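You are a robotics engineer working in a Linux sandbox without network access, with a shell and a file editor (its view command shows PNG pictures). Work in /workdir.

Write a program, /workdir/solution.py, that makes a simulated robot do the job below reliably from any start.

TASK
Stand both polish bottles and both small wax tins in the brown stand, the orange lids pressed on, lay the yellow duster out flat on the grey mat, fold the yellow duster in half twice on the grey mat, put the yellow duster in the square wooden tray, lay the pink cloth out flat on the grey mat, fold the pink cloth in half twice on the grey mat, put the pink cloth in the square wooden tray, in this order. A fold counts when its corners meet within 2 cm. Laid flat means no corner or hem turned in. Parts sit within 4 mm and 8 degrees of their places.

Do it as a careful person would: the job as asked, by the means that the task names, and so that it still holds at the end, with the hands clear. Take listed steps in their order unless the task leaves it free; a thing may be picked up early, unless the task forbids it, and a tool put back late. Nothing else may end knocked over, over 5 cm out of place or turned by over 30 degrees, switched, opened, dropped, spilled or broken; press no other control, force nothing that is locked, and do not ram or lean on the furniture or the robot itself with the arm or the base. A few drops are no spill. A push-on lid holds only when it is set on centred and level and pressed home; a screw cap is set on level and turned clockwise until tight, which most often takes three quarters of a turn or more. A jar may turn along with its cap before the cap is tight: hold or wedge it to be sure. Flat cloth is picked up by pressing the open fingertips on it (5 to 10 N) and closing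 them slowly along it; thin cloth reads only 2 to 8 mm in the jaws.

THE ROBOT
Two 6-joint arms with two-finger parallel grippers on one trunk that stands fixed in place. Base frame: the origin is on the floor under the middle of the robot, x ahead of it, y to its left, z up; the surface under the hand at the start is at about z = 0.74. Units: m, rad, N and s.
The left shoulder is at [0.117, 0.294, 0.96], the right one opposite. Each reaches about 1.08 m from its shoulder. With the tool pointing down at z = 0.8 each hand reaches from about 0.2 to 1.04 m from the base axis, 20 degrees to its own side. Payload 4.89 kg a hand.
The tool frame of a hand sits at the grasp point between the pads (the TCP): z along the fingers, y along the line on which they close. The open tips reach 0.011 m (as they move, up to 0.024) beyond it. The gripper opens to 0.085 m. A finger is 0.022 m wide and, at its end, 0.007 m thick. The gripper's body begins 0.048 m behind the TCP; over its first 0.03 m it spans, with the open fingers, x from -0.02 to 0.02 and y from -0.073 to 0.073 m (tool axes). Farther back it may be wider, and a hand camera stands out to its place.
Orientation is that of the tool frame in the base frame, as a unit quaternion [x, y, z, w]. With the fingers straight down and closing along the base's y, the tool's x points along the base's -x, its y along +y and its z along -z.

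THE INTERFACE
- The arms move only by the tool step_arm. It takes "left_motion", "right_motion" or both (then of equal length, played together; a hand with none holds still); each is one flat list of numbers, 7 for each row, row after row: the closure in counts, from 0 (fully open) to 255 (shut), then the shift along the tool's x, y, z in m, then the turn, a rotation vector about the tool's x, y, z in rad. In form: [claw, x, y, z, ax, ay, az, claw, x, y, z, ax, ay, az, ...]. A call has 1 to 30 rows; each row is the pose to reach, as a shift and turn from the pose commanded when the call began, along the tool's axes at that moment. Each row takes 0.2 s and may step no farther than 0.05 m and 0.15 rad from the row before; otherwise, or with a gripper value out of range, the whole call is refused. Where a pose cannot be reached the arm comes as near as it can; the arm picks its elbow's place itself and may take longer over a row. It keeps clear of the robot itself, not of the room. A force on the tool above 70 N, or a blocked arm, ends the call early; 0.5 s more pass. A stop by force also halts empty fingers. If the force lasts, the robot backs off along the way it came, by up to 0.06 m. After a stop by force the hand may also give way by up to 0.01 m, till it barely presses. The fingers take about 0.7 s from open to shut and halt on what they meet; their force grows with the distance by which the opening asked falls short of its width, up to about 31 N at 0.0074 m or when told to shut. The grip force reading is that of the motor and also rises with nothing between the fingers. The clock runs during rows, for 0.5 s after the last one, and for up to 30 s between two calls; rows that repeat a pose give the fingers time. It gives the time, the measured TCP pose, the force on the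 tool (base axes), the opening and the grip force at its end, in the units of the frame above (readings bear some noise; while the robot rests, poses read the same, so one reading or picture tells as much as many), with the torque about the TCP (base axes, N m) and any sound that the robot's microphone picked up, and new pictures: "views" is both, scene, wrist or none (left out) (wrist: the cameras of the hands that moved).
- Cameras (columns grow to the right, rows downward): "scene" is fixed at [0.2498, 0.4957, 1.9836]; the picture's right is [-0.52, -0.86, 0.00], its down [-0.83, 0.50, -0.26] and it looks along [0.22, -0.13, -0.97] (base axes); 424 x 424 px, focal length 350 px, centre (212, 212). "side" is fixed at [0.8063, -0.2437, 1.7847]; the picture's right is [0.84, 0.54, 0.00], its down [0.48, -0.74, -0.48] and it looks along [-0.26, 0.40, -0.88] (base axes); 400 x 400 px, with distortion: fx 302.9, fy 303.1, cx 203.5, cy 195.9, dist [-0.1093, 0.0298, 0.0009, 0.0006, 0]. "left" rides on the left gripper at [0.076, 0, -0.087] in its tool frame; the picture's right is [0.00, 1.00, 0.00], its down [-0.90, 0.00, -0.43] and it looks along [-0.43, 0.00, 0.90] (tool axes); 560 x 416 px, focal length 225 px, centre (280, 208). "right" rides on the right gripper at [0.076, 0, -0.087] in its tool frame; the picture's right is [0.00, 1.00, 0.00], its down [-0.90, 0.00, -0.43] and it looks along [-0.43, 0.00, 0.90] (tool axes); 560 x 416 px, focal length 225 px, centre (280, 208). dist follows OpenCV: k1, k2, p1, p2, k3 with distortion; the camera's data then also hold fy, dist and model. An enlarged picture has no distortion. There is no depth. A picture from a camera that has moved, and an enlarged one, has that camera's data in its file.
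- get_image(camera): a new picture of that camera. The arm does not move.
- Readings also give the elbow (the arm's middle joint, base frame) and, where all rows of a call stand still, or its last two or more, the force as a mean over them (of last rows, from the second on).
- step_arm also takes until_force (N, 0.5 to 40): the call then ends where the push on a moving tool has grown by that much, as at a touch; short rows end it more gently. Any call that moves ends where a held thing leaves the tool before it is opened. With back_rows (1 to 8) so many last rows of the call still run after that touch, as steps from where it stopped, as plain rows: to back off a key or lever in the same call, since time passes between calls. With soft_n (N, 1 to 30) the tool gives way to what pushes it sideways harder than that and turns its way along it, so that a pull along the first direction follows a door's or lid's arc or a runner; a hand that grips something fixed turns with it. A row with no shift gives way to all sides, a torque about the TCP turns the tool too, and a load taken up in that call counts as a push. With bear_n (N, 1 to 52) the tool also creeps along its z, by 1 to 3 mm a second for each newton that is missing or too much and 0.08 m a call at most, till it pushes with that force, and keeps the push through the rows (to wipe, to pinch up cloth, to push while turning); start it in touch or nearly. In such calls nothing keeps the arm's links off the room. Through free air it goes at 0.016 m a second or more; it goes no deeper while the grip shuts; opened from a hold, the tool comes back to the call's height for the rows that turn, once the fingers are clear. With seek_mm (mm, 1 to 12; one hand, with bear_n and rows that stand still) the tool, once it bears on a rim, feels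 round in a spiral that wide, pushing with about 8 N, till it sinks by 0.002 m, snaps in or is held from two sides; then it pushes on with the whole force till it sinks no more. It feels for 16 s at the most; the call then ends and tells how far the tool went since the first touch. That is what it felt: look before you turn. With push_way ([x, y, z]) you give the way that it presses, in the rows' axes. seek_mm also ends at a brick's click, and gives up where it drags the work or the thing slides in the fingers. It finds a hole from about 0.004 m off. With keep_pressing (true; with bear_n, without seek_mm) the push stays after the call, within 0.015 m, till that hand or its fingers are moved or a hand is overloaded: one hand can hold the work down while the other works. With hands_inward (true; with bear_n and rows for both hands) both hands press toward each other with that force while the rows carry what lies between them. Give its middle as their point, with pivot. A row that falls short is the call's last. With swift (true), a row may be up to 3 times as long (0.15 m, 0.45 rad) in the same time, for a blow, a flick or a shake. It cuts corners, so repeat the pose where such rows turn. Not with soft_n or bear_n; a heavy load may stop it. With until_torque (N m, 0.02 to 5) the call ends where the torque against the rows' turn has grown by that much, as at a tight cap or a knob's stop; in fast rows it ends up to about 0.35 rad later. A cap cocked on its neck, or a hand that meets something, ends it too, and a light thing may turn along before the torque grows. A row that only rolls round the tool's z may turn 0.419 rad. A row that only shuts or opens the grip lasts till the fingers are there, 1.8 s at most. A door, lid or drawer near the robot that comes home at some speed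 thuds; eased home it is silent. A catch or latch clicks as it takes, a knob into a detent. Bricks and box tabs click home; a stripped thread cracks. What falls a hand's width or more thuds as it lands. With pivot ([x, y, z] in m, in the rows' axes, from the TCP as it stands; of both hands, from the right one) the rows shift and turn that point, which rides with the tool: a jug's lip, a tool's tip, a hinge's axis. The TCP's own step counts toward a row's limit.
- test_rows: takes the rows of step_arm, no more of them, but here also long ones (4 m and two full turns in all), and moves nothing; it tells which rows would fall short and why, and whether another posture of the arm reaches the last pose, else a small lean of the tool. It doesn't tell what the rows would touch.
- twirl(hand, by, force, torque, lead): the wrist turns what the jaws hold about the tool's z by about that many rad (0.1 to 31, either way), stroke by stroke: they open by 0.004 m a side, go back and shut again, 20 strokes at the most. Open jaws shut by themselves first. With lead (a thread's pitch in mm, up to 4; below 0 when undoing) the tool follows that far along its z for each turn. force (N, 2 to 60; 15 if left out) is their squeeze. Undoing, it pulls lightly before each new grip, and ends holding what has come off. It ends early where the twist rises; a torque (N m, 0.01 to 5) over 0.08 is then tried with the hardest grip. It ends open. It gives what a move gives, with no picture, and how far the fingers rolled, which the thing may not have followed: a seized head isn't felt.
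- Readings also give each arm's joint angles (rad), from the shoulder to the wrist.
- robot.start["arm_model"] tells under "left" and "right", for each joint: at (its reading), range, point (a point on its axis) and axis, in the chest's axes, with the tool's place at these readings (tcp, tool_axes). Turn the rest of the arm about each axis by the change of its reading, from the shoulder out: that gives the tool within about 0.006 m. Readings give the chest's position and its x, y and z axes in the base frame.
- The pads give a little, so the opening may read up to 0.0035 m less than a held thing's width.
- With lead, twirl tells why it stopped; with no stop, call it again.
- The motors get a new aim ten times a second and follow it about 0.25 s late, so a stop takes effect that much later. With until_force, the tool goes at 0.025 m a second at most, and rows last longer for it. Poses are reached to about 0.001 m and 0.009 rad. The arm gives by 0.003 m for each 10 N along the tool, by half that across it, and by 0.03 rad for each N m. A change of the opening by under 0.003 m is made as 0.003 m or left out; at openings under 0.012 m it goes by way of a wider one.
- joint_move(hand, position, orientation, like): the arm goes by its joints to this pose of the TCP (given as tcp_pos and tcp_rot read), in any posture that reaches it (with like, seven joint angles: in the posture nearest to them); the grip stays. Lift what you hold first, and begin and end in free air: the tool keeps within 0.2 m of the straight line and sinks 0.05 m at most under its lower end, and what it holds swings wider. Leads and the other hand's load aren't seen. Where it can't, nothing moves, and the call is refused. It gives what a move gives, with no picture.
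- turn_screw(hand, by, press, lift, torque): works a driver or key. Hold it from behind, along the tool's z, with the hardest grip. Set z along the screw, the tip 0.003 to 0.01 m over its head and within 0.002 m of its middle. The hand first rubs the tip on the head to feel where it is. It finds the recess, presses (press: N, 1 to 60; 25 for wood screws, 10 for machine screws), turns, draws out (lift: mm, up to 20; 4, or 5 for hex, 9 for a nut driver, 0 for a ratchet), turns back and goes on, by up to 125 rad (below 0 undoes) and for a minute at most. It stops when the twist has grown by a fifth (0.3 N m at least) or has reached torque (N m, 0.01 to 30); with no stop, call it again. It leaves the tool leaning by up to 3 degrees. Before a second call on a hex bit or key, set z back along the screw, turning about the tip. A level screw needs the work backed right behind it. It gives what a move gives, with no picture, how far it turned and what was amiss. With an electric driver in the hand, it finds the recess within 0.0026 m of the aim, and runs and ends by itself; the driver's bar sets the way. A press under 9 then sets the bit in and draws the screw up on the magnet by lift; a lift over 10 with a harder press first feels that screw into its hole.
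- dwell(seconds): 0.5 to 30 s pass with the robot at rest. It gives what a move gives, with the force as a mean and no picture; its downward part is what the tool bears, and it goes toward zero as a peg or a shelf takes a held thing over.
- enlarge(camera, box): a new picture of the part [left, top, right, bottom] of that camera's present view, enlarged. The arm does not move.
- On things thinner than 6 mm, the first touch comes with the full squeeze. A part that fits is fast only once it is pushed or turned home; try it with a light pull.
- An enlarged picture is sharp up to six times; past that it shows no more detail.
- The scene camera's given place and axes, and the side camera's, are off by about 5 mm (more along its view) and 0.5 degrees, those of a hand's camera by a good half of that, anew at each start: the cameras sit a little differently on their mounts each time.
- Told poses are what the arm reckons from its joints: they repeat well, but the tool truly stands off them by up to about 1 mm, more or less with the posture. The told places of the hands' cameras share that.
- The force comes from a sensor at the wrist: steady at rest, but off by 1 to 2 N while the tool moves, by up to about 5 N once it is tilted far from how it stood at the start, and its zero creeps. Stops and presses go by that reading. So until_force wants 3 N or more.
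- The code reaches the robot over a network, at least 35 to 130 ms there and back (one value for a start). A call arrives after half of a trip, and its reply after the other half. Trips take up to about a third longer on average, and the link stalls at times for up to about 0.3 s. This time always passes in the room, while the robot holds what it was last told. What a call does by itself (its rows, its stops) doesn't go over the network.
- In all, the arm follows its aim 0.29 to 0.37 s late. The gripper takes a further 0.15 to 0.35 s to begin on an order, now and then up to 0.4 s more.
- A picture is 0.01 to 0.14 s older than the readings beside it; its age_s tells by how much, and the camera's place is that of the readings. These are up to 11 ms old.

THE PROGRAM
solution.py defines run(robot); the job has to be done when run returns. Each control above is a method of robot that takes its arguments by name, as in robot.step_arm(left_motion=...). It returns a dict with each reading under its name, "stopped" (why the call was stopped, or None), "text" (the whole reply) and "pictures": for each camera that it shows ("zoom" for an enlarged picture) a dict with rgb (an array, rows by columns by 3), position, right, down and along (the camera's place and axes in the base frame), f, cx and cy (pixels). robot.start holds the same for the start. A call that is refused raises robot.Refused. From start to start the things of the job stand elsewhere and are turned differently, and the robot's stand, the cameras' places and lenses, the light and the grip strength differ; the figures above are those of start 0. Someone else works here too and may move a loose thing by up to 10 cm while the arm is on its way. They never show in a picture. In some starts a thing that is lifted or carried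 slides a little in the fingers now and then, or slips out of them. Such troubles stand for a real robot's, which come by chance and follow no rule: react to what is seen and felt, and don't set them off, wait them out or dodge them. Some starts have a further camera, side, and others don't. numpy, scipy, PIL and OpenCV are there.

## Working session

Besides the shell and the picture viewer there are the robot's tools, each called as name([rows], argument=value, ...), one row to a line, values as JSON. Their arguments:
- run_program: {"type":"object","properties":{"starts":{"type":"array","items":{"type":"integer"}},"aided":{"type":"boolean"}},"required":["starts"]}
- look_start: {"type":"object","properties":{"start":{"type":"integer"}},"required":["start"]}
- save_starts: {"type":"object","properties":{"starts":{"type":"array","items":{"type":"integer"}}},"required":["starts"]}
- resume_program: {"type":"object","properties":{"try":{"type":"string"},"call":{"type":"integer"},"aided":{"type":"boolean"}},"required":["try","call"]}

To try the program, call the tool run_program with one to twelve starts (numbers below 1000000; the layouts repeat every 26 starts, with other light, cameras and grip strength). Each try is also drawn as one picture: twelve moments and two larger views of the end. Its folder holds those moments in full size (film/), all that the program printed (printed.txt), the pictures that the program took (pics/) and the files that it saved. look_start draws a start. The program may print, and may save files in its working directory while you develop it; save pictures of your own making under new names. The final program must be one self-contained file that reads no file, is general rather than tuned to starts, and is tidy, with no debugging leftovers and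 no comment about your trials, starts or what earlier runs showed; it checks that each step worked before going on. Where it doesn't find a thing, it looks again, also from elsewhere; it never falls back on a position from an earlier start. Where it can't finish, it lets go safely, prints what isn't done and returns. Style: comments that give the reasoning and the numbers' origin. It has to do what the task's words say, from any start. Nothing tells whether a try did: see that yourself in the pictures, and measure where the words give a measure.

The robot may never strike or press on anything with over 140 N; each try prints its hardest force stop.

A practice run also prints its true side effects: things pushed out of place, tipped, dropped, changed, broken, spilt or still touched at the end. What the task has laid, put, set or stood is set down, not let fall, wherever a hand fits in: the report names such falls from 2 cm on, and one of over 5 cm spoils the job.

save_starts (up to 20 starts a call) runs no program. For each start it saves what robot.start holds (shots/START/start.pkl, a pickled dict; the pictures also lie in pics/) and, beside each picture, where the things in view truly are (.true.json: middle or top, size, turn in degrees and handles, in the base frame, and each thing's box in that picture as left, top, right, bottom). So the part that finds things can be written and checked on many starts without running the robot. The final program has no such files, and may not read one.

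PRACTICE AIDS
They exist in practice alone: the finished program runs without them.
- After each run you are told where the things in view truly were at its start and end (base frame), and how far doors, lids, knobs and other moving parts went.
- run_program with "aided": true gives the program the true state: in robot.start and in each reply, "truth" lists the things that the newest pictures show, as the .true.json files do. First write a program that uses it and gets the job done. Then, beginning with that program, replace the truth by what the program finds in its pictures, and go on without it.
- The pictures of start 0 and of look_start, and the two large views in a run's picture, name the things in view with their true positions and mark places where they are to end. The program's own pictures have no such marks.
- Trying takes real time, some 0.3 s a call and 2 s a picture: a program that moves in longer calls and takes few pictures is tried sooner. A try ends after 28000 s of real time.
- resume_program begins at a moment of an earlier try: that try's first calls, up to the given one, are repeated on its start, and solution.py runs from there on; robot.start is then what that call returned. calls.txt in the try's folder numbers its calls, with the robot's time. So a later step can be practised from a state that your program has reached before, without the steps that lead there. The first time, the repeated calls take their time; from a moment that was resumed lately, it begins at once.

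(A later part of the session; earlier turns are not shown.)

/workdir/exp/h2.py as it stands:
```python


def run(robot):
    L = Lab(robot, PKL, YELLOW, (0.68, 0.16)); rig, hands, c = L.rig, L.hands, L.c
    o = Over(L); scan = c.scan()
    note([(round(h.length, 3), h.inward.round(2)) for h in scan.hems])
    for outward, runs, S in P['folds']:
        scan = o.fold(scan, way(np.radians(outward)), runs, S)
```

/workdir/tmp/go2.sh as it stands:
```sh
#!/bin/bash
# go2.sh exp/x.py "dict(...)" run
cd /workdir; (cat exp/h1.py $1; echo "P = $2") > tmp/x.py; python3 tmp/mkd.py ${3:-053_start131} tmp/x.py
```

```bash
cd /workdir; cat src/60_cloth.py
```

```text
# ---------------------------------------------------------------------------------------------
# The tray
# ---------------------------------------------------------------------------------------------
TRAY_HALF = np.array([0.125, 0.1225])
TRAY_FLOOR, TRAY_RIM = TABLE_Z + 0.007, TABLE_Z + 0.035


class Tray:
    def __init__(self, rig):
        self.rig = rig
        self.middle, self.along = rig.mat + [0.18, -0.4], None      # where to look first
        self.level = TRAY_FLOOR     # on which the next cloth comes to lie

    def find(self):
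        rig = self.rig
        for shift in ((0, 0), (0, 0), (-0.12, 0), (0, 0.15), (0, 0), (0, 0)):
            centre = self.middle + shift
            rig.travel({LEFT: rig.park(LEFT), RIGHT: rig.vantage(RIGHT, centre, 0.42, heading(RIGHT, centre))}, JAW, hold=2)
            if self.seen_in(rig.look_at(RIGHT, centre, 0.24, TRAY_RIM), centre) and dist(self.middle, centre) < 0.05:
                return
        raise Trouble('the tray was not found')

    def seen_in(self, view, near):
        """Takes the tray's place from its wooden rim in a view of the right hand, if it shows."""
        red, blue, _ = view.chroma(self.rig.grey[RIGHT])
        grid = Grid(near, 0.26, 0.002)
        found = find_box(grid, grid.draw(view, (red > 0.04) * (blue < -0.17) * view.free(), TRAY_RIM), TRAY_HALF, 0.007)
        if found:
            self.middle, self.along = found
            self.rig.keep_clear_of('tray', self.middle, self.along, TRAY_HALF, TRAY_RIM)
        return bool(found)

    def holds(self, points, margin=0.0):
        """Whether all points lie within the tray's outer edge by the margin."""
        local = (np.asarray(points) - self.middle) @ np.array([self.along, across(self.along)]).T
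        return bool(np.all(np.abs(local) < TRAY_HALF - margin))


# ---------------------------------------------------------------------------------------------
# One cloth, from its heap to the tray
# ---------------------------------------------------------------------------------------------
HEAP, FLAT, STRIP, PACKET = range(4)
STAGES = ('not laid flat', 'not folded', 'folded only once', 'not in the tray')
INSET_GRIP = 0.014      # a finger is 22 mm wide, so this far from a corner it is wholly on the hem
TUCK = 0.046            # jaws this wide raise a sharp pleat; 8 mm less may miss, 8 mm more make a loop
class Spoiled(Exception): pass  # dev


def doubt(excess, scale):
    """1 while a measure keeps within its limit, falling off as it exceeds it."""
    return float(np.exp(-(max(excess, 0) / scale) ** 2))


def cleanness(scan, grip):
    """How likely the inner finger is to meet a single layer there, and the outer one bare ground."""
    def spots(runs):
        return np.array([grip.xy + s * grip.inward + t * across(grip.inward) for s in runs for t in (-0.009, 0, 0.009)])

    inner, outer = spots(np.linspace(-0.004, 0.024, 7)), spots((-0.024, -0.018))
    on_cloth = scan.grid.read(scan.mask, inner)
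    if on_cloth.mean() < 0.6:
        return 0.0
    low = doubt(np.percentile(scan.grid.read(scan.height, inner)[on_cloth], 85) - 0.006, 0.008)
    return (0.15 + 0.85 * low) * (1 - 0.7 * scan.grid.read(scan.mask, outer).mean())


def rank_pairs(scan, hung_from):
    """Pairs of grips for two hands, as (worth, grip, grip, whether they span a whole hem).

    Hung from two neighbouring corners the cloth falls flat. Hung from any fair length of one
    hem it shows the opposite hem with both its corners. Two tips at random only spread it a little.
    A hem lies lower than a fold; also, folds run toward the place that the cloth last hung from.
    """
    count = len(scan.outline)
    tips = {corner.index: corner for corner in scan.corners}
    spots = sorted(set(tips) | {i for i in range(0, count, 5) if all(abs(wrap(i - k, count)) > 7 for k in tips)})

    def grip_at(index, sense):
        """For a hem that runs on from here along the outline (sense 1) or against it."""
        if index not in tips:
            return edge_grip(scan.outline[index], scan.inward[index])
        arm = tips[index].arms[sense < 0]
        return edge_grip(tips[index].xy + INSET_GRIP / np.tan(min(tips[index].angle, np.pi / 2) / 2) * arm, sense * across(arm))

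    grips = {(i, sense): grip_at(i, sense) for i in spots for sense in (1, -1)}
    clean = {key: cleanness(scan, grip) for key, grip in grips.items()}
    pairs = []
    for a, b in itertools.permutations(spots, 2):
        steps, span = (b - a) % count, dist(grips[a, 1].xy, grips[b, -1].xy)
        if not 0.09 < span < LONG or steps > count / 2:
            continue
        along = unit(scan.outline[b] - scan.outline[a])
        bow = (scan.stretch(a, steps) - scan.outline[a]) @ across(along)
        low = doubt(np.mean(scan.stretch(a, steps, scan.rim) > 0.0065) - 0.2, 0.3)
        ray = (scan.outline[a] + scan.outline[b]) / 2 - hung_from
        if np.linalg.norm(ray) > 0.15 and unit(ray) @ across(along) < -0.55:
            low = max(low, 0.6)
        # An outward bulge hides a corner; an inward one may be just a pleat in the hem.
        one_hem = low * doubt(-bow.min() - 0.012, 0.018) * doubt(bow.max() - 0.015, 0.03)
        merits = [tips[i].merit if i in tips else 0 for i in (a, b)]
        both = merits[0] * merits[1]
        between = any(c.merit > 0.4 and 0 < (c.index - a) % count < steps for c in scan.corners)
        whole = both * max(one_hem, 0.0 if between else 0.55)
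        part = (1 - both) * max(one_hem, 0.25 * (a in tips and b in tips)) * (span + 0.1 * sum(merits))
        single = clean[a, 1] * clean[b, -1]
        pairs.append((whole * single ** 0.5 + part * single ** 0.2, grips[a, 1], grips[b, -1], whole > 0.3))
    return pairs


class Cloth:
    def __init__(self, rig, hands, tray, fabric):
        self.rig, self.hands, self.tray, self.fabric = rig, hands, tray, fabric
        self.place = rig.mat + [-0.03, 0.42]    # where to look first: the bench left of the mat
        # The place for the flat cloth, well inside the mat, that is nearest to both arms.
        self.site = np.clip([0.55, 0.0], rig.mat - MAT_HALF + LONG / 2 + 0.04, rig.mat + MAT_HALF - LONG / 2 - 0.04)
        self.hung_from = self.place
        self.hangs_by_one = 0       # in a row
        self.missed = []            # grips that have failed on the cloth as it lies now
        self.dragged, self.ironed = [], []      # the flaws treated since it was last laid down
        self.repairs, self.slid = 0, False      # since then
        self.hangs_in_vain = 0      # of a cloth that lay open already
        self.open_side = None       # of the folded cloth: the way from its middle to its free hems
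        self.ridge_side = None      # the way from its middle to its last fold
        self.closed_side = None     # and to its first fold
        self.stage = HEAP
        self.count = 0; V['name'] = fabric.name; self.truth = None  # dev

    def run(self, rounds=60):
        """Each round looks at the cloth and takes it a stage on, or back to the start if it lies badly."""
        self.locate()
        for _ in range(rounds):
            if time.time() - _T0 > V['limit']: break  # dev
            try:
                scan = self.scan()
                in_tray = self.tray.holds(scan.middle)
                V['peek'] = scan.area > 0.8 * SHORT * LONG or self.stage > HEAP  # dev
                if self.stage >= STRIP and self.is_packet(scan) and (in_tray or self.on_mat(scan.outline)):
                    if self.stage == PACKET and in_tray:
                        return
                    self.stage = PACKET
                    self.stow(scan)
                elif self.stage >= FLAT and self.is_strip(scan):
                    self.stage = STRIP
                    self.fold_again(scan)
                elif self.is_flat(scan):
                    self.fold_once(scan)
                elif self.stage > HEAP and scan.area < 0.65 * SHORT * LONG:
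                    self.stage = HEAP
                    self.unfold(scan)
                else:
                    self.stage = HEAP
                    self.flatten(scan)
            except Trouble as trouble:
                note('TROUBLE', trouble)  # dev
                self.hands.let_go(self.site)
        raise Trouble('the %s is %s' % (self.fabric.name, STAGES[self.stage]))

    # ----- seeing

    def locate(self):
        """Finds the cloth in a wide view, trying further places if it is not where it was left."""
        rig = self.rig
        bench = Grid(rig.mat + BENCH.mean(axis=0), (BENCH[1] - BENCH[0]) / 2 + [0.05, 0], 0.004)
        for centre in (self.place, rig.mat, rig.mat + [-0.1, 0.35], rig.mat + [0.1, 0.3], rig.mat + [0, -0.35]):
            hand = self.watcher(centre)
            rig.travel({hand: rig.vantage(hand, centre, 0.55, heading(hand, centre))}, JAW, hold=1)
            view = rig.look(hand)
            colour = bench.draw(view, self.fabric.colour(*view.chroma(rig.grey[hand])) * view.free(), MAT_Z + 0.01)
            if (colour > 0.5).sum() * bench.cell ** 2 > 0.006:      # a tight heap covers twice that
                self.place = bench.points()[largest_patch(colour > 0.5)[0]].mean(axis=0)
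                return
        raise Trouble('the %s was not found' % self.fabric.name)

    def watcher(self, xy):
        """The hand that looks at this place; the other one is sent out of the way."""
        hand, other = HANDS if xy[1] > self.rig.mat[1] - MAT_HALF[1] else HANDS[::-1]
        if dist(self.rig.pose(other)[:3], self.rig.park(other)[:3]) > 0.01:
            self.rig.travel({other: self.rig.park(other)}, JAW)
        return hand

    def frame(self, hand):
        """The middle and half the size of a box round the cloth, from where the hand stands."""
        view, grid = self.rig.look(hand), Grid(self.place, 0.36, 0.003)
        colour = grid.draw(view, self.fabric.colour(*view.chroma(self.rig.grey[hand])) * view.free(), MAT_Z + 0.005)
        outline = grid.xy(largest_patch((colour > 0.5) & self.rig.on_bench(grid.points(), 0.05))[1])
        return (outline.max(axis=0) + outline.min(axis=0)) / 2, np.ptp(outline, axis=0) / 2 + 0.025

    def views(self, hand):
        """Four views, a quarter of their height apart, give the heights to about a millimetre."""
        rig, views, half = self.rig, [], None
        for _ in range(3):
            rig.travel({hand: rig.vantage(hand, self.place, 0.5, 0.0, (0, min(0, rig.corner[1] - 0.3 - self.place[1]) - 0.07))}, JAW, hold=2)
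            centre, half = self.frame(hand)
            moved, self.place = dist(centre, self.place), centre
            if moved < 0.07:
                break
        height = np.clip(3.3 * half.max(), 0.36, 0.5)
        aside = min(0, rig.corner[1] - 0.3 - self.place[1])     # room for the arm by the wall
        for k, (dx, dy) in enumerate(0.14 * height * np.array([(0, -1), (-1, 0), (0, 1), (0.85, 0)])):
            goal = rig.vantage(hand, self.place, height, 0.0, (dx, dy + aside))
            if rig.clearance({hand: goal}) > 0.005:
                if k or dist(goal[:3], rig.pose(hand)[:3]) > 0.03:
                    rig.travel({hand: goal}, JAW, hold=2)
                views.append(rig.look_at(hand, self.place, half + 0.01))
        if len(views) < 2:
            raise Trouble('no two views are to be had')
        return views, half

    def scan(self):
        for _ in range(3):
            with suppress(Trouble):
                hand = self.watcher(self.place)
                views, half = self.views(hand)
                floor = TRAY_FLOOR if self.tray.holds(self.place) else MAT_Z
                scan = Scan(views, self.rig.grey[hand], self.fabric, self.place, half + 0.025, floor)
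                # Cut off by the frame, it has been moved between the views.
                if np.all(np.abs(scan.outline - self.place) < half - 0.004) and scan.area > 0.006:
                    self.place = scan.middle
                    self.record(scan, hand)  # dev
                    return scan
                note('  badscan', half, np.abs(scan.outline - self.place).max(axis=0), scan.area)  # dev
            self.locate()
        raise Trouble('the %s could not be made out' % self.fabric.name)

    def record(self, scan, hand):  # dev
        rig = self.rig  # dev
        self.truth = t = next((t for t in rig.truth or [] if t['name'] == self.fabric.name), None)  # dev
        self.count += 1  # dev
        pickle.dump(dict(views=[v.picture for v in scan.views], mount=rig.mount[hand], grey=rig.grey[hand], centre=scan.grid.origin + np.array(scan.grid.size) / 2000, half=np.array(scan.grid.size) / 2000, truth=t, name=self.fabric.name, mat=rig.mat, hung=self.hung_from, stage=self.stage, open_side=self.open_side, ridge_side=self.ridge_side, floor=TRAY_FLOOR if self.tray.holds(self.place) else MAT_Z), open('scan_%s%02d.pkl' % (self.fabric.name[0], self.count), 'wb'))  # dev
        self.errors = None  # dev
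        if t:  # dev
            c = np.array(t['own_corners']); d = np.linalg.norm(c[:, None] - c, axis=2)  # dev
            self.errors = (min(max(d[0, 1], d[2, 3]), max(d[1, 2], d[0, 3])), d.max())  # dev
        note('scan', self.fabric.name[0], self.count, rig.state['time'], round(time.time() - _T0), 'area %.4f' % scan.area, t and 'open %.2f e1 %.0f e2 %.0f' % (t['lies_open'], self.errors[0] * 1000, self.errors[1] * 1000), [round(c.merit, 2) for c in scan.corners], t and t['own_corners'])  # dev
        self.show(scan)  # dev

    def show(self, scan, plan=None):  # dev
        cv2.imwrite('scan_%s%02d.png' % (self.fabric.name[0], self.count), scan.picture(self.truth, [(g.xy, g.inward * max(g.gap, 0.01) / 2) for g in (plan.grips.values() if plan else ())]))  # dev

    # ----- spreading

    def line(self, pull, length, drag, site=None):
        """Where to let the cloth hang so that it comes to lie on the site. The whole way stays
        over the mat, so that a cloth that slips out falls neither off the bench nor on the stand."""
        run = length + drag
        slack = np.maximum(MAT_HALF - [0.05, 0.04] - run / 2 * np.abs(pull), 0)
        middle = (self.site if site is None else site) - (drag + BLADE) / 2 * pull
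        return np.clip(middle, self.rig.mat - slack, self.rig.mat + slack) - run / 2 * pull

    def hang(self, scan, plan):
        self.show(scan, plan)  # dev
        self.missed += [grip.xy for grip in plan.grips.values()]
        self.hands.pinch(plan)
        self.missed, self.dragged, self.ironed, self.repairs, self.slid = [], [], [], 0, False
        self.hands.go(plan.up, 0.035)
        if len(plan.grips) == 2 and plan.widening() > 0.01:
            self.hands.stretch(plan)
        self.hands.lay_down(plan)
        self.hung_from = np.mean([path[-1][:2] for path in plan.down.values()], axis=0)
        hung = np.mean([path[0][2] for path in plan.down.values()]) - plan.floor - 0.025
        self.place = self.hung_from - (hung / 2 - 0.015) * plan.pull

    def fresh(self, grip):
        """A factor against grips that have just failed, with some chance in it."""
< truncated lines 267-298 >
....10, 0.05), hem=True))
            if plan:
                note('PAIR', round(worth, 2), whole, round(span, 2), plan.pull.round(), 'flip' if plan.leads(a.inward + b.inward) else 'plain', round(dist(plan.down[LEFT][0][:2], plan.down[LEFT][-1][:2]), 2))  # dev
                self.hang(scan, plan)
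                self.hangs_by_one = 0
                return
        if tried and dist(scan.middle, self.site) > 0.05 and not self.slid:
            self.slid = True
            note('NUDGE', (self.site - scan.middle).round(3))  # dev
            if self.slide(scan, self.site - scan.middle):
                return
        self.spread_by_one(scan, self.single_grips(scan))

    def single_grips(self, scan):
        """Tips of the outline, best first: hung from a corner the cloth shows the opposite one.
        The tip farthest from where it last hung is a corner. Pinches from above come last."""
        options = []
        for corner in scan.corners:
            grip = edge_grip(corner.xy, unit(corner.arms[0] + corner.arms[1]), BLADE + 0.006)
            far = dist(corner.xy, self.hung_from)
            options.append(((0.2 + corner.merit) * (0.3 + cleanness(scan, grip)) * (0.1 + far) ** 2 * self.fresh(grip), grip))
        tips = [grip for _, grip in sorted(options, key=lambda option: -option[0])]
        spot = scan.middle + 0.012 * self.hands.chance.normal(size=2)
        if tips and len(self.missed) < 2:
            spot = tips[0].xy + 0.03 * unit(scan.middle - tips[0].xy)
        from_above = [Grip(spot, way(k * np.pi / 4), 0.05, 9) for k in range(4)]
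        # A tight heap only slides away from a finger at its edge.
        tight = scan.area < 0.25 * SHORT * LONG
        return from_above + tips if (len(self.missed) % 3 < 2) == tight else tips + from_above

    def spread_by_one(self, scan, grips):
        """One hand draws the cloth across the mat, best from right to left: that leaves its lowest
        corner lying bare where both hands can reach it."""
        for grip in grips:
            plan = self.hands.easiest(
                (handicap + 0.4 * (pull[1] < 0) + 1.5 * plan.leads(grip.inward) * (grip.gap < 0.05), plan)
                for hand in HANDS for pull in (way(np.pi / 2), way(-np.pi / 2))
                for handicap, plan in self.hands.hangs({hand: grip}, 0.39, 0, self.line(pull, 0.39, 0.03), pull, 0.03, hem=True))
            if plan:
                note('ONE', list(plan.starts), plan.pull.round(), grip.gap, round(plan.turn, 1), plan.leads(grip.inward))  # dev
                self.hang(scan, plan)
                self.hangs_by_one += 1
                return
        raise Trouble('no grip on the %s is within reach' % self.fabric.name)

    # ----- making it quite flat

    def on_mat(self, points, margin=0.0):
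        return bool(np.all(np.abs(points - self.rig.mat) < MAT_HALF - margin))

    def is_flat(self, scan):
        return scan.area > 0.95 * SHORT * LONG and not Sheet(scan).flaws(self.ironed)

    def flatten(self, scan):
        """A crease outlasts hanging, so a cloth that is open but for its rim is mended where it lies.
        From above, a part turned under looks much like one turned over: each gets both cures."""
        sheet = Sheet(scan)
        if all(flaw.among(self.ironed) for flaw in sheet.flaws(self.ironed)):
            sheet = Sheet(scan, self.ironed)
        flaws = sheet.flaws(self.ironed)
        note('  flaws', round(sheet.beyond, 3), [(round(f.depth, 3), round(np.degrees(bearing(-f.inward)))) for f in flaws])  # dev
        if scan.area > 0.76 * SHORT * LONG and sheet.beyond < 0.015 and flaws and flaws[0].depth < 0.085:
            self.repairs += 1
            if self.repairs < 8 and (self.draw_out(scan, flaws) or self.iron(sheet, flaws)):
                return
            self.hangs_in_vain += 1
        self.spread(scan)

    def slide(self, scan, shift):
        """Slides the cloth by shift, with the fingers just behind its leading edge. False if out of reach."""
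        ahead = (scan.outline - scan.middle) @ unit(shift)
        off_line = np.abs((scan.outline - scan.middle) @ across(unit(shift)))
        spot = scan.middle + (ahead[off_line < 0.02].max() - 0.05) * unit(shift)
        plan = self.hands.easiest(option for k in range(4)
                                  for option in self.hands.slides(Grip(spot, way(k * np.pi / 4), 0.03, 4), shift))
        if plan:
            self.show(scan, plan)  # dev
            self.hands.drag(plan)
            self.place, self.hung_from = self.place + shift, self.hung_from + shift
        return bool(plan)

    def draw_out(self, scan, flaws):
        """Slides the cloth away from its flaws: what is turned under stays behind and unrolls,
        at half the pace of the cloth."""
        open_flaws = [flaw for flaw in flaws if not flaw.among(self.dragged)]
        best = (0.008, None)
        for angle, run in itertools.product(np.arange(16) * np.pi / 8, (0.05, 0.07, 0.09, 0.12)):
            shift = run * way(angle)
            gain = sum(np.clip(shift @ flaw.inward / 2 - 0.008, 0, flaw.depth + 0.008) * (way(angle) @ flaw.inward)
                       for flaw in open_flaws)
            gain -= 0.3 * sum(np.clip(-shift @ flaw.inward / 2, 0, flaw.depth) for flaw in flaws)
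            gain -= 0.04 * dist(scan.middle + shift, self.site) + 0.006 * (not self.on_mat(scan.outline + shift, 0.005))
            if gain > best[0] and self.on_mat(scan.outline[(scan.inward @ shift) < -0.3 * run] + shift, -0.012):
                best = (gain, shift)
        if best[1] is None:
            return False
        note('DRAG', best[1].round(3), round(best[0], 3))  # dev
        self.dragged += [flaw for flaw in open_flaws if best[1] @ flaw.inward > 0.03]
        return self.slide(scan, best[1])

    def iron(self, sheet, flaws):
        """Lays back each flap from above; the pinning finger comes down 24 mm inside its free edge."""
        done = []
        for flaw in [flaw for flaw in flaws if not flaw.among(self.ironed)][:5]:
            pin, gap = flaw.depth + np.clip(flaw.depth, 0.018, 0.04) + 0.024, 0.013
            grip = Grip(sheet.clip(flaw.xy + (pin - gap / 2) * flaw.inward, 0.016), flaw.inward, gap, 5, tilt=0.08)
            plan = self.hands.easiest(self.hands.slides(grip, -(min(pin, JAW - 0.002) - gap) / 2 * flaw.inward))
            if plan:
                note('IRON', round(flaw.depth, 3), round(np.degrees(bearing(-flaw.inward))), list(plan.starts))  # dev
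                self.marks = getattr(self, 'marks', []) + list(plan.grips.values())  # dev
                self.hands.iron(plan)
                done.append(flaw)
        self.show(sheet.scan, Plan(dict(enumerate(getattr(self, 'marks', []))), 0, 0, 0, 0)); self.marks = []  # dev
        self.ironed += done
        return bool(done)

    def bring_near(self, scan):
        """Slides the cloth to the site, well on the mat and within reach of both hands."""
        note('NUDGE', (self.site - scan.middle).round(3))  # dev
        if dist(scan.middle, self.site) < 0.015 or not self.slide(scan, self.site - scan.middle):
            self.spread(scan)

    # ----- folding

    def side(self, scan, outward):
        """The index of the side that faces this way."""
        return int(np.argmin([hem.inward @ outward for hem in scan.hems]))

    def is_strip(self, scan):
        if self.errors: return 0.038 < scan.area < 0.053 and self.errors[0] < 0.035 and self.errors[1] > 0.25 and self.on_mat(scan.outline)  # dev
        return 0.038 < scan.area < 0.053 and self.on_mat(scan.outline)

    def is_packet(self, scan):
        if self.errors: return self.tray.holds(scan.middle) or 0.017 < scan.area < 0.028 and self.errors[1] < 0.05  # dev
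        return 0.017 < scan.area < 0.028

    def halvings(self, grips, length, pulls, site=None):
        """Ways to hang the cloth from its middle line and lay it down, for less and less tip."""
        for tip in (1.1, 0.9, 0.6, 0.0):
            yield list(self.hangs_by_two(grips, length / 2 - 0.018, dist(grips[0].xy, grips[1].xy), (0.11, 0.08), pulls, site, tip=tip))

    def fold_once(self, scan):
        """Both hands pinch up the middles of the long hems, so that the halves hang level, and lay
        them down sideways: only a strip that lies lengthwise can be taken by both hands again.

        The half that leads comes to lie below. A corner of it that curls up would be turned under.
        """
        k = int(scan.hems[1].length + scan.hems[3].length > scan.hems[0].length + scan.hems[2].length)
        grips = [Grip(hem.at(hem.length / 2) + INSET_GRIP * hem.inward, hem.along, TUCK, pleat=True) for hem in scan.hems[k::2]]
        curls = [(hem, max(scan.peak(end, 0.03) for end in hem.ends)) for hem in scan.hems[1 - k::2]]
        plan = None
        for options in self.halvings(grips, LONG, (1, 3)) if self.on_mat(scan.outline, 0.004) else ():
            plan = plan or self.hands.easiest((handicap + 25 * curl, option) for handicap, option in options
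                                              for hem, curl in curls if option.leads(-hem.inward))
        if not plan or (dist(scan.middle, self.site) > 0.06 and max(np.hypot(*q[4:]) for q in plan.starts.values()) > 0.25):
            return self.bring_near(scan)
        self.stage = FLAT
        note('FOLD1', 'tip', plan.tip, round(dist(plan.down[LEFT][0][:2], plan.down[LEFT][-1][:2]), 3), 'span', round(dist(plan.grips[LEFT].xy, plan.grips[RIGHT].xy), 3), plan.pull.round(2), round(plan.turn, 2), [q[4:].round(2) for q in plan.starts.values()])  # dev
        self.hang(scan, plan)
        self.open_side = -plan.pull

    def fold_again(self, scan):
        """The same across the strip, laid down toward the robot and within the right arm's reach.

        Right on the first fold a pinch twists the halves, so that hand keeps 36 mm away from it.
        """
        closed = scan.hems[self.side(scan, -self.open_side)]
        free = scan.hems[self.side(scan, self.open_side)]
        grips = [Grip(hem.at(hem.length / 2) + inset * hem.inward, hem.along, 0.04, 10)
                 for hem, inset in ((closed, 0.036), (free, INSET_GRIP))]
        site = np.clip([0.55, -0.05], self.rig.mat - MAT_HALF + 0.12, self.rig.mat + MAT_HALF - 0.12)
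        plan = None
        for options in self.halvings(grips, SHORT, (2,), site):
            plan = plan or self.hands.easiest(options)
        if not plan:
            if dist(scan.middle, self.site) > 0.02 and self.slide(scan, self.site - scan.middle):
                return
            raise Trouble('no second fold is within reach')
        note('FOLD2', 'tip', plan.tip, round(dist(plan.down[LEFT][0][:2], plan.down[LEFT][-1][:2]), 3), 'span', round(dist(plan.grips[LEFT].xy, plan.grips[RIGHT].xy), 3), plan.pull.round(2), round(plan.turn, 2), [q[4:].round(2) for q in plan.starts.values()])  # dev
        self.hang(scan, plan)
        self.closed_side = way(bearing(-closed.inward) + plan.turn)
        self.ridge_side, self.open_side = plan.pull, -plan.pull

    def stow(self, scan):
        """The right hand takes the second fold by its middle, and lays the cloth in the tray.

        Pinched 26 mm deep, the fold stands up in the jaws with all four layers, and they hang
        square. 8 mm less catches the outer layer alone; 8 mm more bunches them.
        """
        rig, tray = self.rig, self.tray
        tray.find()
        ridge = scan.hems[self.side(scan, self.ridge_side)]
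        depth = 0.026 + 0.002 * len(self.missed)
        depth += float(self.hands.chance.choice([-0.001, 0.002]))  # dev
        grip = edge_grip(ridge.at(ridge.length / 2), ridge.inward, depth, tilt=-0.08, layers=4)
        length = ((scan.outline - ridge.middle) @ ridge.inward).max() - 0.015
        # The hems come down 15 mm inside one wall, and the open fingers end 8 mm short of the other.
        start, end = -0.100, 0.078

        def options():
            for pull in way(bearing(tray.along) + np.arange(4) * np.pi / 2).T:
                for handicap, plan in self.hands.hangs({RIGHT: grip}, length, 0, tray.middle + start * pull, pull, end - start - length,
                                                       tray.level, np.array([tray.middle[0], grip.xy[1]])):
                    if not plan.leads(grip.inward):     # a hand that leans sideways would hold the cloth askew
                        yield handicap + 6 * np.abs(within_reach(RIGHT, plan.down[RIGHT], TIPS)[:, 4:] @ across(pull)).max(), plan

        rig.boxes.pop('tray')
        try:
            plan = self.hands.easiest(options())
            if not plan:
                raise Trouble('the way to the tray is out of reach')
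            note('STOW', round(depth, 3), plan.pull.round(2), round(plan.turn, 2), round(length, 3), plan.starts[RIGHT][4:].round(2), within_reach(RIGHT, plan.up[RIGHT], TIPS)[:, 4:].round(2).max(axis=0), within_reach(RIGHT, plan.down[RIGHT], TIPS)[[0, -1], 4:].round(2).tolist())  # dev
            self.missed.append(grip.xy)
            self.show(scan, plan)  # dev
            self.hands.pinch(plan)
            self.hands.go(plan.up, 0.03)
            # Someone may have moved the tray meanwhile.
            before = tray.middle
            view = rig.look(RIGHT)
            pickle.dump((view.picture, rig.mount[RIGHT], rig.grey[RIGHT], tray.middle, tray.along, [t for t in rig.truth or [] if 'tray' in t['name']]), open('over_%s%02d.pkl' % (self.fabric.name[0], self.count), 'wb'))  # dev
            if tray.seen_in(view, before) and dist(tray.middle, before) > 0.02:
                note('TRAYMOVED', tray.middle - before)  # dev
                plan.down[RIGHT] = shifted(plan.down[RIGHT], tray.middle - before)
                self.hands.go({RIGHT: shifted(self.hands.tips(RIGHT), tray.middle - before)})
            self.hands.lay_down(plan)
        finally:
            rig.keep_clear_of('tray', tray.middle, tray.along, TRAY_HALF, TRAY_RIM)
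        self.ridge_side, self.closed_side = (way(bearing(side) + plan.turn) for side in (self.ridge_side, self.closed_side))
        self.open_side = -self.ridge_side
        self.place = self.hung_from = tray.middle

    def unfold(self, scan):
        """Takes the cloth by its free hems, where a pinch catches one layer alone."""
        free = scan.hems[self.side(scan, self.open_side)]
        grips = [edge_grip(free.at(run), free.inward, BLADE + 0.004) for run in (0.02, free.length - 0.02)]
        note('UNFOLD', round(free.length, 3))  # dev
        if self.tray.holds(scan.middle): raise Spoiled  # dev
        plan = free.length > 0.25 and self.hands.easiest(
            (handicap + 1.5 * plan.leads(free.inward), plan)
            for handicap, plan in self.hangs_by_two(grips, LONG - BLADE, dist(grips[0].xy, grips[1].xy), (0.10, 0.05), hem=True))
        if plan:
            self.hang(scan, plan)
        else:
            self.spread_by_one(scan, sorted(grips, key=lambda grip: scan.peak(grip.xy, 0.02)) + self.single_grips(scan))
```

```bash
cd /workdir; cat src/55_hands.py
```

```text
# ---------------------------------------------------------------------------------------------
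# Moves with cloth. Their poses give the fingertips: their middle, and their lowest edge's height.
# ---------------------------------------------------------------------------------------------
TIPS = tip_reach(0.0)
# Shut on nothing the jaws read up to 1.2 mm; on one layer from 1.6, on two 2.3, on four 3.2 mm.
LEAST = {1: 0.0014, 4: 0.0026}
BLADE = 0.029           # pushed at its edge, the cloth stands up in the jaws from about this far in
PLEAT = 0.016           # the jaws' opening at which a pleat has risen fully
RELEASE_Z = 0.016       # let go this high, a fingertip meets the standing hem with some leverage
V = dict()  # dev


@dataclass
class Grip:
    """A pinch: the middle of the open jaws, and the line of closing, which points into the cloth."""
    xy: np.ndarray
    inward: np.ndarray
    gap: float
    force: float = 6.0      # with which the fingertips bear down
    tilt: float = 0.0       # the inner finger is the lower one by this angle
    layers: int = 1         # that it has to catch
    pleat: bool = False     # whether it is to raise an even pleat, with both fingers on flat cloth


def edge_grip(edge, inward, depth=BLADE, **options):
    """One finger comes down on the cloth and the other on the mat, 7 mm off the edge."""
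    gap = depth + 0.007
    return Grip(edge + (depth - gap / 2) * inward, inward, gap, **options)


def sole(poses, gap):
    """How far the lowest edge of leaning fingertips lies under their middle."""
    return np.abs(frames(poses)[:, 2, :2]) @ [0.011, gap / 2 + 0.007]


def lay_curve(length, drag):
    """(ground covered, height, share of the tip) for laying down a cloth that hangs this long.

    At first the lower edge just trails. That unrolls it, and evens out the layers while they can
    still slip: once one lies on the other they cling harder than the mat holds them.
    """
    return np.array([[0, length + 0.025, 1], [0.2 * drag, length - 0.003, 1], [drag, 0.9 * length, 1],
                     [0.4 * length + 0.92 * drag, 0.54 * length + 0.011, 1],
                     [length + 0.8 * drag, RELEASE_Z + 0.012, 0.5], [length + drag + 0.005, RELEASE_Z, 0.5]])


@dataclass
class Plan:
    """A move with cloth for one hand or two: from the pinches up, and then down to the release."""
    grips: dict
    starts: dict
    up: dict
    down: dict
    pull: np.ndarray        # the way that the hands go at the end
    floor: float = MAT_Z
    turn: float = 0.0       # by how much the cloth is turned on the way
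    hem: bool = False       # whether a hem is held, which has to be stroked down at the end
    tip: float = 0.0        # how far the fingers point back along the cloth as it is laid down

    def leads(self, side):
        """Whether that side of the cloth, as it lies now, is to the fore on the way down."""
        return way(bearing(side) + self.turn) @ self.pull > 0

    def stroke(self, end):
        """A hem keeps the bend that it had in the jaws; the rear finger lays it over and presses it."""
        half = max(grip.gap for grip in self.grips.values()) / 2
        return [at_height(shifted(end, (half + run) * self.pull), self.floor + z)
                for run, z in ((0, RELEASE_Z - 0.003), (0.010, 0.008), (0.015, 0.004), (0.015, -0.006))]

    def whole(self):
        """All its poses, from a place over and beside the pinches on. Two hands may not get any
        farther apart than they began, so their way down is gone through that way as well."""
        paths = {}
        for hand, start in self.starts.items():
            down = [*self.down[hand], *(self.stroke(self.down[hand][-1])[2:3] if self.hem else [])]
            paths[hand] = [*self.approach(hand), start, *self.up[hand], *down]
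            if len(self.starts) == 2 and self.widening() > 0.01:
                paths[hand] += list(shifted(down[::-1], self.up[hand][-1][:2] - down[0][:2]))
        return paths

    def widening(self):
        return dist(self.down[LEFT][0][:2], self.down[RIGHT][0][:2]) - dist(self.starts[LEFT][:2], self.starts[RIGHT][:2])

    def approach(self, hand):
        outward = self.starts[hand][:2] - np.mean([q[:2] for q in self.starts.values()], axis=0)
        aside = unit(outward) * np.clip(0.13 - np.linalg.norm(outward), 0, 0.05)
        return shifted(raised(self.starts[hand], 0.11), aside), raised(self.starts[hand], 0.05)


class Hands:
    """Plans such moves and carries them out."""

    def __init__(self, rig):
        self.rig = rig
        self.chance = np.random.default_rng(0)      # varies near-equal choices, so no dead end repeats

    # ----- planning

    def pinch_poses(self, hand, grip, turn=0.0, lean=(0, 0), slide=(0, 0)):
        """The fingertips' poses for a grip, either way round. They lean as near as they can to
        lean, but only about the line of closing, so that both tips stay on the ground."""
        neutral = heading(hand, grip.xy) - turn / 2
        first = neutral + wrap(bearing(grip.inward) - np.pi / 2 - neutral, np.pi)
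        found = []
        for yaw in (first, first - np.pi * np.sign(first - neutral + 1e-9)):
            leans = way(yaw) @ lean + np.array([0, 1, -1, 2, -2, 3, -3, 4, -4, 5, -5]) * 0.11
            poses = np.array([pose(grip.xy, MAT_Z, yaw, by * way(yaw) - grip.tilt * grip.inward)
                              for by in leans if abs(by) < 0.6])
            arms = [Posture(hand, backed(q, TIPS)) for q in (poses, raised(poses, 0.05), shifted(poses, slide))]
            good = np.all([arm.in_reach() for arm in arms], axis=0)
            good &= arms[0].room(self.rig.corner, self.rig.boxes.values()) > 0.006
            found += list(poses[good][:1])
        return found

    def tool_paths(self, paths, step, gap=None):
        """Dense paths of the TCPs for waypoints of the fingertips."""
        dense = {hand: within_reach(hand, path, TIPS) for hand, path in blend(paths, step).items()}
        for hand, path in dense.items():
            path[:, 2] += sole(path, self.rig.opening[hand] if gap is None else gap)
        return dense

    def strain(self, plan):
        """What speaks against a plan: lean, wrist roll, or no room at all."""
        dense = self.tool_paths(plan.whole(), 0.09, 0.0)
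        if self.rig.clearance(dense, {hand: self.rig.park(hand) for hand in HANDS}) < 0.006:
            return np.inf
        leans = [np.linalg.norm(path[:, 4:], axis=1).max() - plan.tip for path in dense.values()]
        rolls = [np.abs(Posture(hand, path).roll).max() for hand, path in dense.items()]
        return sum(leans) + 2 * max(0, max(leans) - 0.5) + 0.1 * sum(rolls)

    def easiest(self, options):
        """Of (handicap, plan) pairs the plan with the least handicap and strain, or None."""
        ranked = []
        for handicap, plan in options:
            least = sum(np.linalg.norm(q[4:]) + 0.1 * max(abs(heading(hand, p) - p[3]) for p in (q, plan.down[hand][-1]))
                        for hand, q in plan.starts.items())
            handicap += 0.05 * self.chance.normal()
            ranked.append((handicap + least, handicap, plan))
        best = (np.inf, None)
        for bound, handicap, plan in sorted(ranked, key=lambda option: option[0])[:120]:
            if bound < best[0]:
                best = min(best, (handicap + self.strain(plan), plan), key=lambda option: option[0])
        note('  plans', len(ranked), round(best[0], 2))  # dev
        return best[1]

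    def slides(self, grip, slide):
        """Ways for either hand to bear on the cloth at the grip and slide along the ground."""
        for hand in HANDS:
            for start in self.pinch_poses(hand, grip, slide=slide):
                yield 0.6 * dist(self.rig.pose(hand)[:3], start[:3]), Plan(
                    {hand: grip}, {hand: start}, {hand: []}, {hand: [shifted(start, slide)]}, unit(slide))

    def hangs(self, grips, length, width, line, pull, drag, floor=MAT_Z, via=None, hem=False, tip=0.0):
        """Ways to lift a cloth by the grips (given by hand), let it hang this long over line and
        lay it down along pull. Two hands end up abreast, width apart. The way bends toward via."""
        middle = np.mean([grip.xy for grip in grips.values()], axis=0)
        via = (middle + line) / 2 if via is None else via
        if len(grips) == 2:
            now = bearing(grips[LEFT].xy - grips[RIGHT].xy)
            turns = [wrap(bearing(then) - now) for then in (across(pull), -across(pull))
                     if min(np.sin(now), then[1]) > -0.75]      # else the arms would cross
            turns = [turn for turn in turns if abs(turn) < 2.0]
        else:
            now, turns = 0, [wrap(bearing(pull) - bearing(sense * grip.inward)) for grip in grips.values() for sense in (1, -1)]
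        pair = len(grips) - 1
        for turn, apart in itertools.product(turns, (0, 0.2, 0.35)[:1 + 2 * pair]):
            ways = [self.pinch_poses(hand, grip, turn, -apart * SIDE[hand] * way(now)) for hand, grip in grips.items()]
            for starts in itertools.product(*ways):
                plan = Plan(grips, dict(zip(grips, starts)), {}, {}, pull, floor, turn, hem, tip)
                for hand, start in plan.starts.items():
                    yaw = start[3] + turn - wrap(start[3] + turn - bearing(across(pull)), np.pi)
                    plan.up[hand] = []
                    for t in np.linspace(0, 1, 7):
                        out = pair * SIDE[hand] * way(now + t * turn)
                        xy = (1 - t) ** 2 * middle + 2 * t * (1 - t) * via + t ** 2 * line + dist(grips[hand].xy, middle) * out
                        z = floor + (length + 0.06 if t else 0.7 * length + 0.03)
                        plan.up[hand].append(pose(xy, z, start[3] + t * (yaw - start[3]), -apart * out))
                    plan.down[hand] = [tipped(pose(line + run * pull + width / 2 * out, floor + z, yaw, -apart * out), -share * tip * pull)
                                       for run, z, share in lay_curve(length, drag)]
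                yield 0.15 * abs(turn) + apart, plan

    # ----- acting

    def tips(self, hand):
        q = self.rig.pose(hand)
        return raised(backed(q, -TIPS), -sole(q, self.rig.opening[hand])[0])

    def go(self, paths, step=0.04, **options):
        """Moves the fingertips on from where they are. A cloth that slips out is not chased: the
        move ends as planned, over the mat, and the next look shows what has become of it."""
        paths = {hand: [self.tips(hand), *np.atleast_2d(path)] for hand, path in paths.items()}
        return self.rig.move(self.tool_paths(paths, step), step=0.049, despite_loss=True, **options)

    def hover(self, plan, gap):
        rig, hands = self.rig, list(plan.starts)
        goals = {hand: rig.park(hand) for hand in HANDS}
        goals.update({hand: within_reach(hand, plan.approach(hand)[0], TIPS) for hand in hands})
        rig.travel(goals, gap, floor=0.88)
        self.go({hand: plan.approach(hand)[1] for hand in hands})

    def press(self, poses, force):
        """Comes down on the cloth gently and bears on it."""
        rig = self.rig
        self.go({hand: raised(q, -0.004) for hand, q in poses.items()}, 0.005, until_force=4)
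        if any(self.tips(hand)[2] > MAT_Z + 0.024 for hand in poses):
            raise Trouble('the fingers have met something above the cloth')
        rig.move({hand: rig.pose(hand) for hand in poses}, hold=2, despite_loss=True, bear_n=force)

    def pinch(self, plan):
        """Presses the open fingertips down, shuts them slowly and checks the catch a little higher."""
        rig, grip = self.rig, next(iter(plan.grips.values()))
        self.hover(plan, grip.gap)
        self.press(plan.starts, grip.force)
        self.peek(plan, 'pressed')  # dev
        note('  bear', rig.state['time'], [(float(self.tips(h)[2].round(4)), float(rig.force(h)[2])) for h in plan.starts])  # dev
        gaps = np.linspace(grip.gap, PLEAT, 5)[1:] if grip.pleat else [*np.linspace(grip.gap, 0.01, 7)[1:], 0, 0]
        rig.move({hand: [np.r_[rig.pose(hand), gap] for gap in gaps] for hand in plan.starts},
                 despite_loss=True, bear_n=grip.force)
        if grip.pleat:      # it stands by now, and fingers that bore down any longer would drag it askew
            rig.move({hand: [np.r_[raised(rig.pose(hand), 0.004), gap] for gap in (PLEAT, PLEAT, 0, 0)] for hand in plan.starts},
                     despite_loss=True)
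        self.peek(plan, 'shut')  # dev
        note('  shut', rig.state['time'], [(float(self.tips(h)[2].round(4)), float(rig.force(h)[2]), rig.gap(h)) for h, g in plan.grips.items()])  # dev
        self.go({hand: [raised(self.tips(hand), z) for z in (0.004, 0.008, 0.012, 0.025)] for hand in plan.starts})
        note('  lifted', rig.state['time'], [(rig.gap(h), rig.state[h + '_grip_force']) for h in plan.starts])  # dev
        self.peek(plan, 'lifted')  # dev
        if any(rig.gap(hand) < LEAST[grip.layers] for hand in plan.starts):
            self.go({hand: at_height(self.tips(hand), MAT_Z + RELEASE_Z) for hand in plan.starts})
            raise Trouble('a pinch caught too little')

    def peek(self, plan, tag=''):  # dev
        if not V.get('peek'): return  # dev
        hand = list(plan.starts)[0]; self.rig.look(hand, [130, 100, 430, 330])  # dev
        t = next((t for t in self.rig.truth or [] if t['name'] == V.get('name')), None)  # dev
        mid = np.mean([self.tips(h)[:3] for h in plan.starts], axis=0); ax = self.rig.axes(hand)[:2, 1]; ax = unit(ax) * np.sign(unit(ax) @ (plan.pull if tag in ('up', 'laid', 'opened', 'gone') else way(bearing(plan.pull) - plan.turn)))  # dev
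        if t: note('    @', tag, ((np.array(t['own_corners']) - mid) @ np.array([[*ax, 0], [*across(ax), 0], [0, 0, 1]]).T * 1000).round().astype(int).tolist())  # dev

    def stretch(self, plan):
        """Draws the hands apart till the cloth between them is taut, and fits the way down to that."""
        self.go({hand: at_height(plan.down[hand][0], self.tips(hand)[2]) for hand in HANDS}, 0.003, until_force=3)
        line = self.tips(LEFT)[:2] - self.tips(RIGHT)[:2]
        narrower = dist(plan.down[LEFT][0][:2], plan.down[RIGHT][0][:2]) - np.linalg.norm(line) + 0.003
        note('  stretch', self.rig.state['time'], np.linalg.norm(line), narrower, [(self.rig.force(h), self.rig.gap(h)) for h in HANDS])  # dev
        for hand in HANDS:
            plan.down[hand] = shifted(plan.down[hand], -SIDE[hand] * narrower / 2 * unit(line))

    def lay_down(self, plan):
        """Lays the hanging cloth down and leaves it."""
        rig, hands = self.rig, list(plan.starts)
        self.peek(plan, 'up')  # dev
        self.go({hand: path[:3] for hand, path in plan.down.items()}, 0.015 if plan.tip else 0.03)
        self.go({hand: path[3:] for hand, path in plan.down.items()}, 0.03)
        note('  laid', rig.state['time'], [rig.gap(h) for h in hands])  # dev
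        self.peek(plan, 'laid')  # dev
        rig.set_gap(hands, max(grip.gap for grip in plan.grips.values()), despite_loss=True)
        self.peek(plan, 'opened')  # dev
        if plan.hem:
            self.go({hand: plan.stroke(self.tips(hand)) for hand in hands}, 0.005, until_force=4)
        rig.withdraw(hands, 0.09)

    def drag(self, plan):
        """Slides the cloth as it lies: the pads grip it better than the mat does."""
        (hand, grip), = plan.grips.items()
        self.hover(plan, grip.gap)
        self.press(plan.starts, grip.force)
        self.rig.move({hand: shifted(self.rig.pose(hand), plan.down[hand][0][:2] - grip.xy)},
                      step=0.01, despite_loss=True, bear_n=grip.force)
        self.rig.withdraw([hand], 0.07)

    def iron(self, plan):
        """The inner finger pins the cloth and stays put; the outer one, as the jaws open and the
        hand follows, lays back what is turned over."""
        (hand, grip), = plan.grips.items()
        self.hover(plan, grip.gap)
        self.press(plan.starts, grip.force)
        start, rows = self.rig.pose(hand), []
        for run in np.arange(0.002, dist(plan.down[hand][0][:2], grip.xy) + 0.0005, 0.002):
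            gap = grip.gap + 2 * run
            rise = tip_reach(gap) - tip_reach(grip.gap) + np.sin(grip.tilt) * run
            rows.append(np.r_[backed(shifted(start, run * plan.pull), rise), gap])
        self.rig.move({hand: rows}, despite_loss=True, bear_n=grip.force)
        self.peek(plan)  # dev
        self.rig.withdraw([hand], 0.07)

    def let_go(self, safe):
        """After trouble: brings what may hang from the hands down toward a safe place, and leaves."""
        rig = self.rig
        shut = [hand for hand in HANDS if rig.opening[hand] < 0.01 and rig.gap(hand) >= LEAST[1]]
        if shut and min(self.tips(hand)[2] for hand in shut) > MAT_Z + 0.04:
            to_safe = safe - np.mean([self.tips(hand)[:2] for hand in shut], axis=0)
            for share in (1, 0.5, 0):
                over = {hand: shifted(self.tips(hand), share * to_safe) for hand in shut}
                paths = {hand: [self.tips(hand), q, at_height(q, MAT_Z + 0.03)] for hand, q in over.items()}
                if rig.clearance(self.tool_paths(paths, 0.04)) > -0.005:
                    with suppress(Trouble):
                        self.go({hand: path[1:] for hand, path in paths.items()})
                    break
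        for hand in HANDS:
            with suppress(Trouble):
                if rig.opening[hand] < 0.03:
                    rig.set_gap([hand], 0.04, despite_loss=True)
            with suppress(Trouble):
                if rig.pose(hand)[2] < 0.85:
                    rig.withdraw([hand], 0.09)
```

```bash
cd /workdir; tmp/go2.sh exp/h2.py "dict(folds=[(90, (0.03, -0.03), dict(tip=0.75, verbose=1))])"; sed -i 's/(0.68, 0.16)/(0.68, 0.27)/' exp/h2.py; tmp/go2.sh exp/h2.py "dict(folds=[(90, (0.03, -0.03), dict(tip=0.75, verbose=1))])"; sed -n 232,242p runs/053_start131/calls.txt; cat tmp/mkd.py
```

```text
232 434.3 s enlarge
233 436.3 s step_arm
234 436.4 s enlarge
235 438.4 s step_arm
236 438.4 s enlarge
237 440.4 s step_arm
238 440.5 s enlarge
239 445.7 s step_arm
240 446.8 s step_arm
241 449.9 s step_arm
242 451.3 s step_arm
"""mkd.py run_dir exp/x.py : builds solution.py from src + lab + rig data + x"""
import sys,subprocess,pickle,base64
raw=open(f'runs/{sys.argv[1]}/rig.pkl','rb').read()
open('tmp/rigdata.py','w').write('\nimport base64\nPKL = base64.b64decode(%r)\n'%base64.b64encode(raw))
subprocess.run(['./build.sh','exp/lab.py','tmp/rigdata.py',sys.argv[2]])
```

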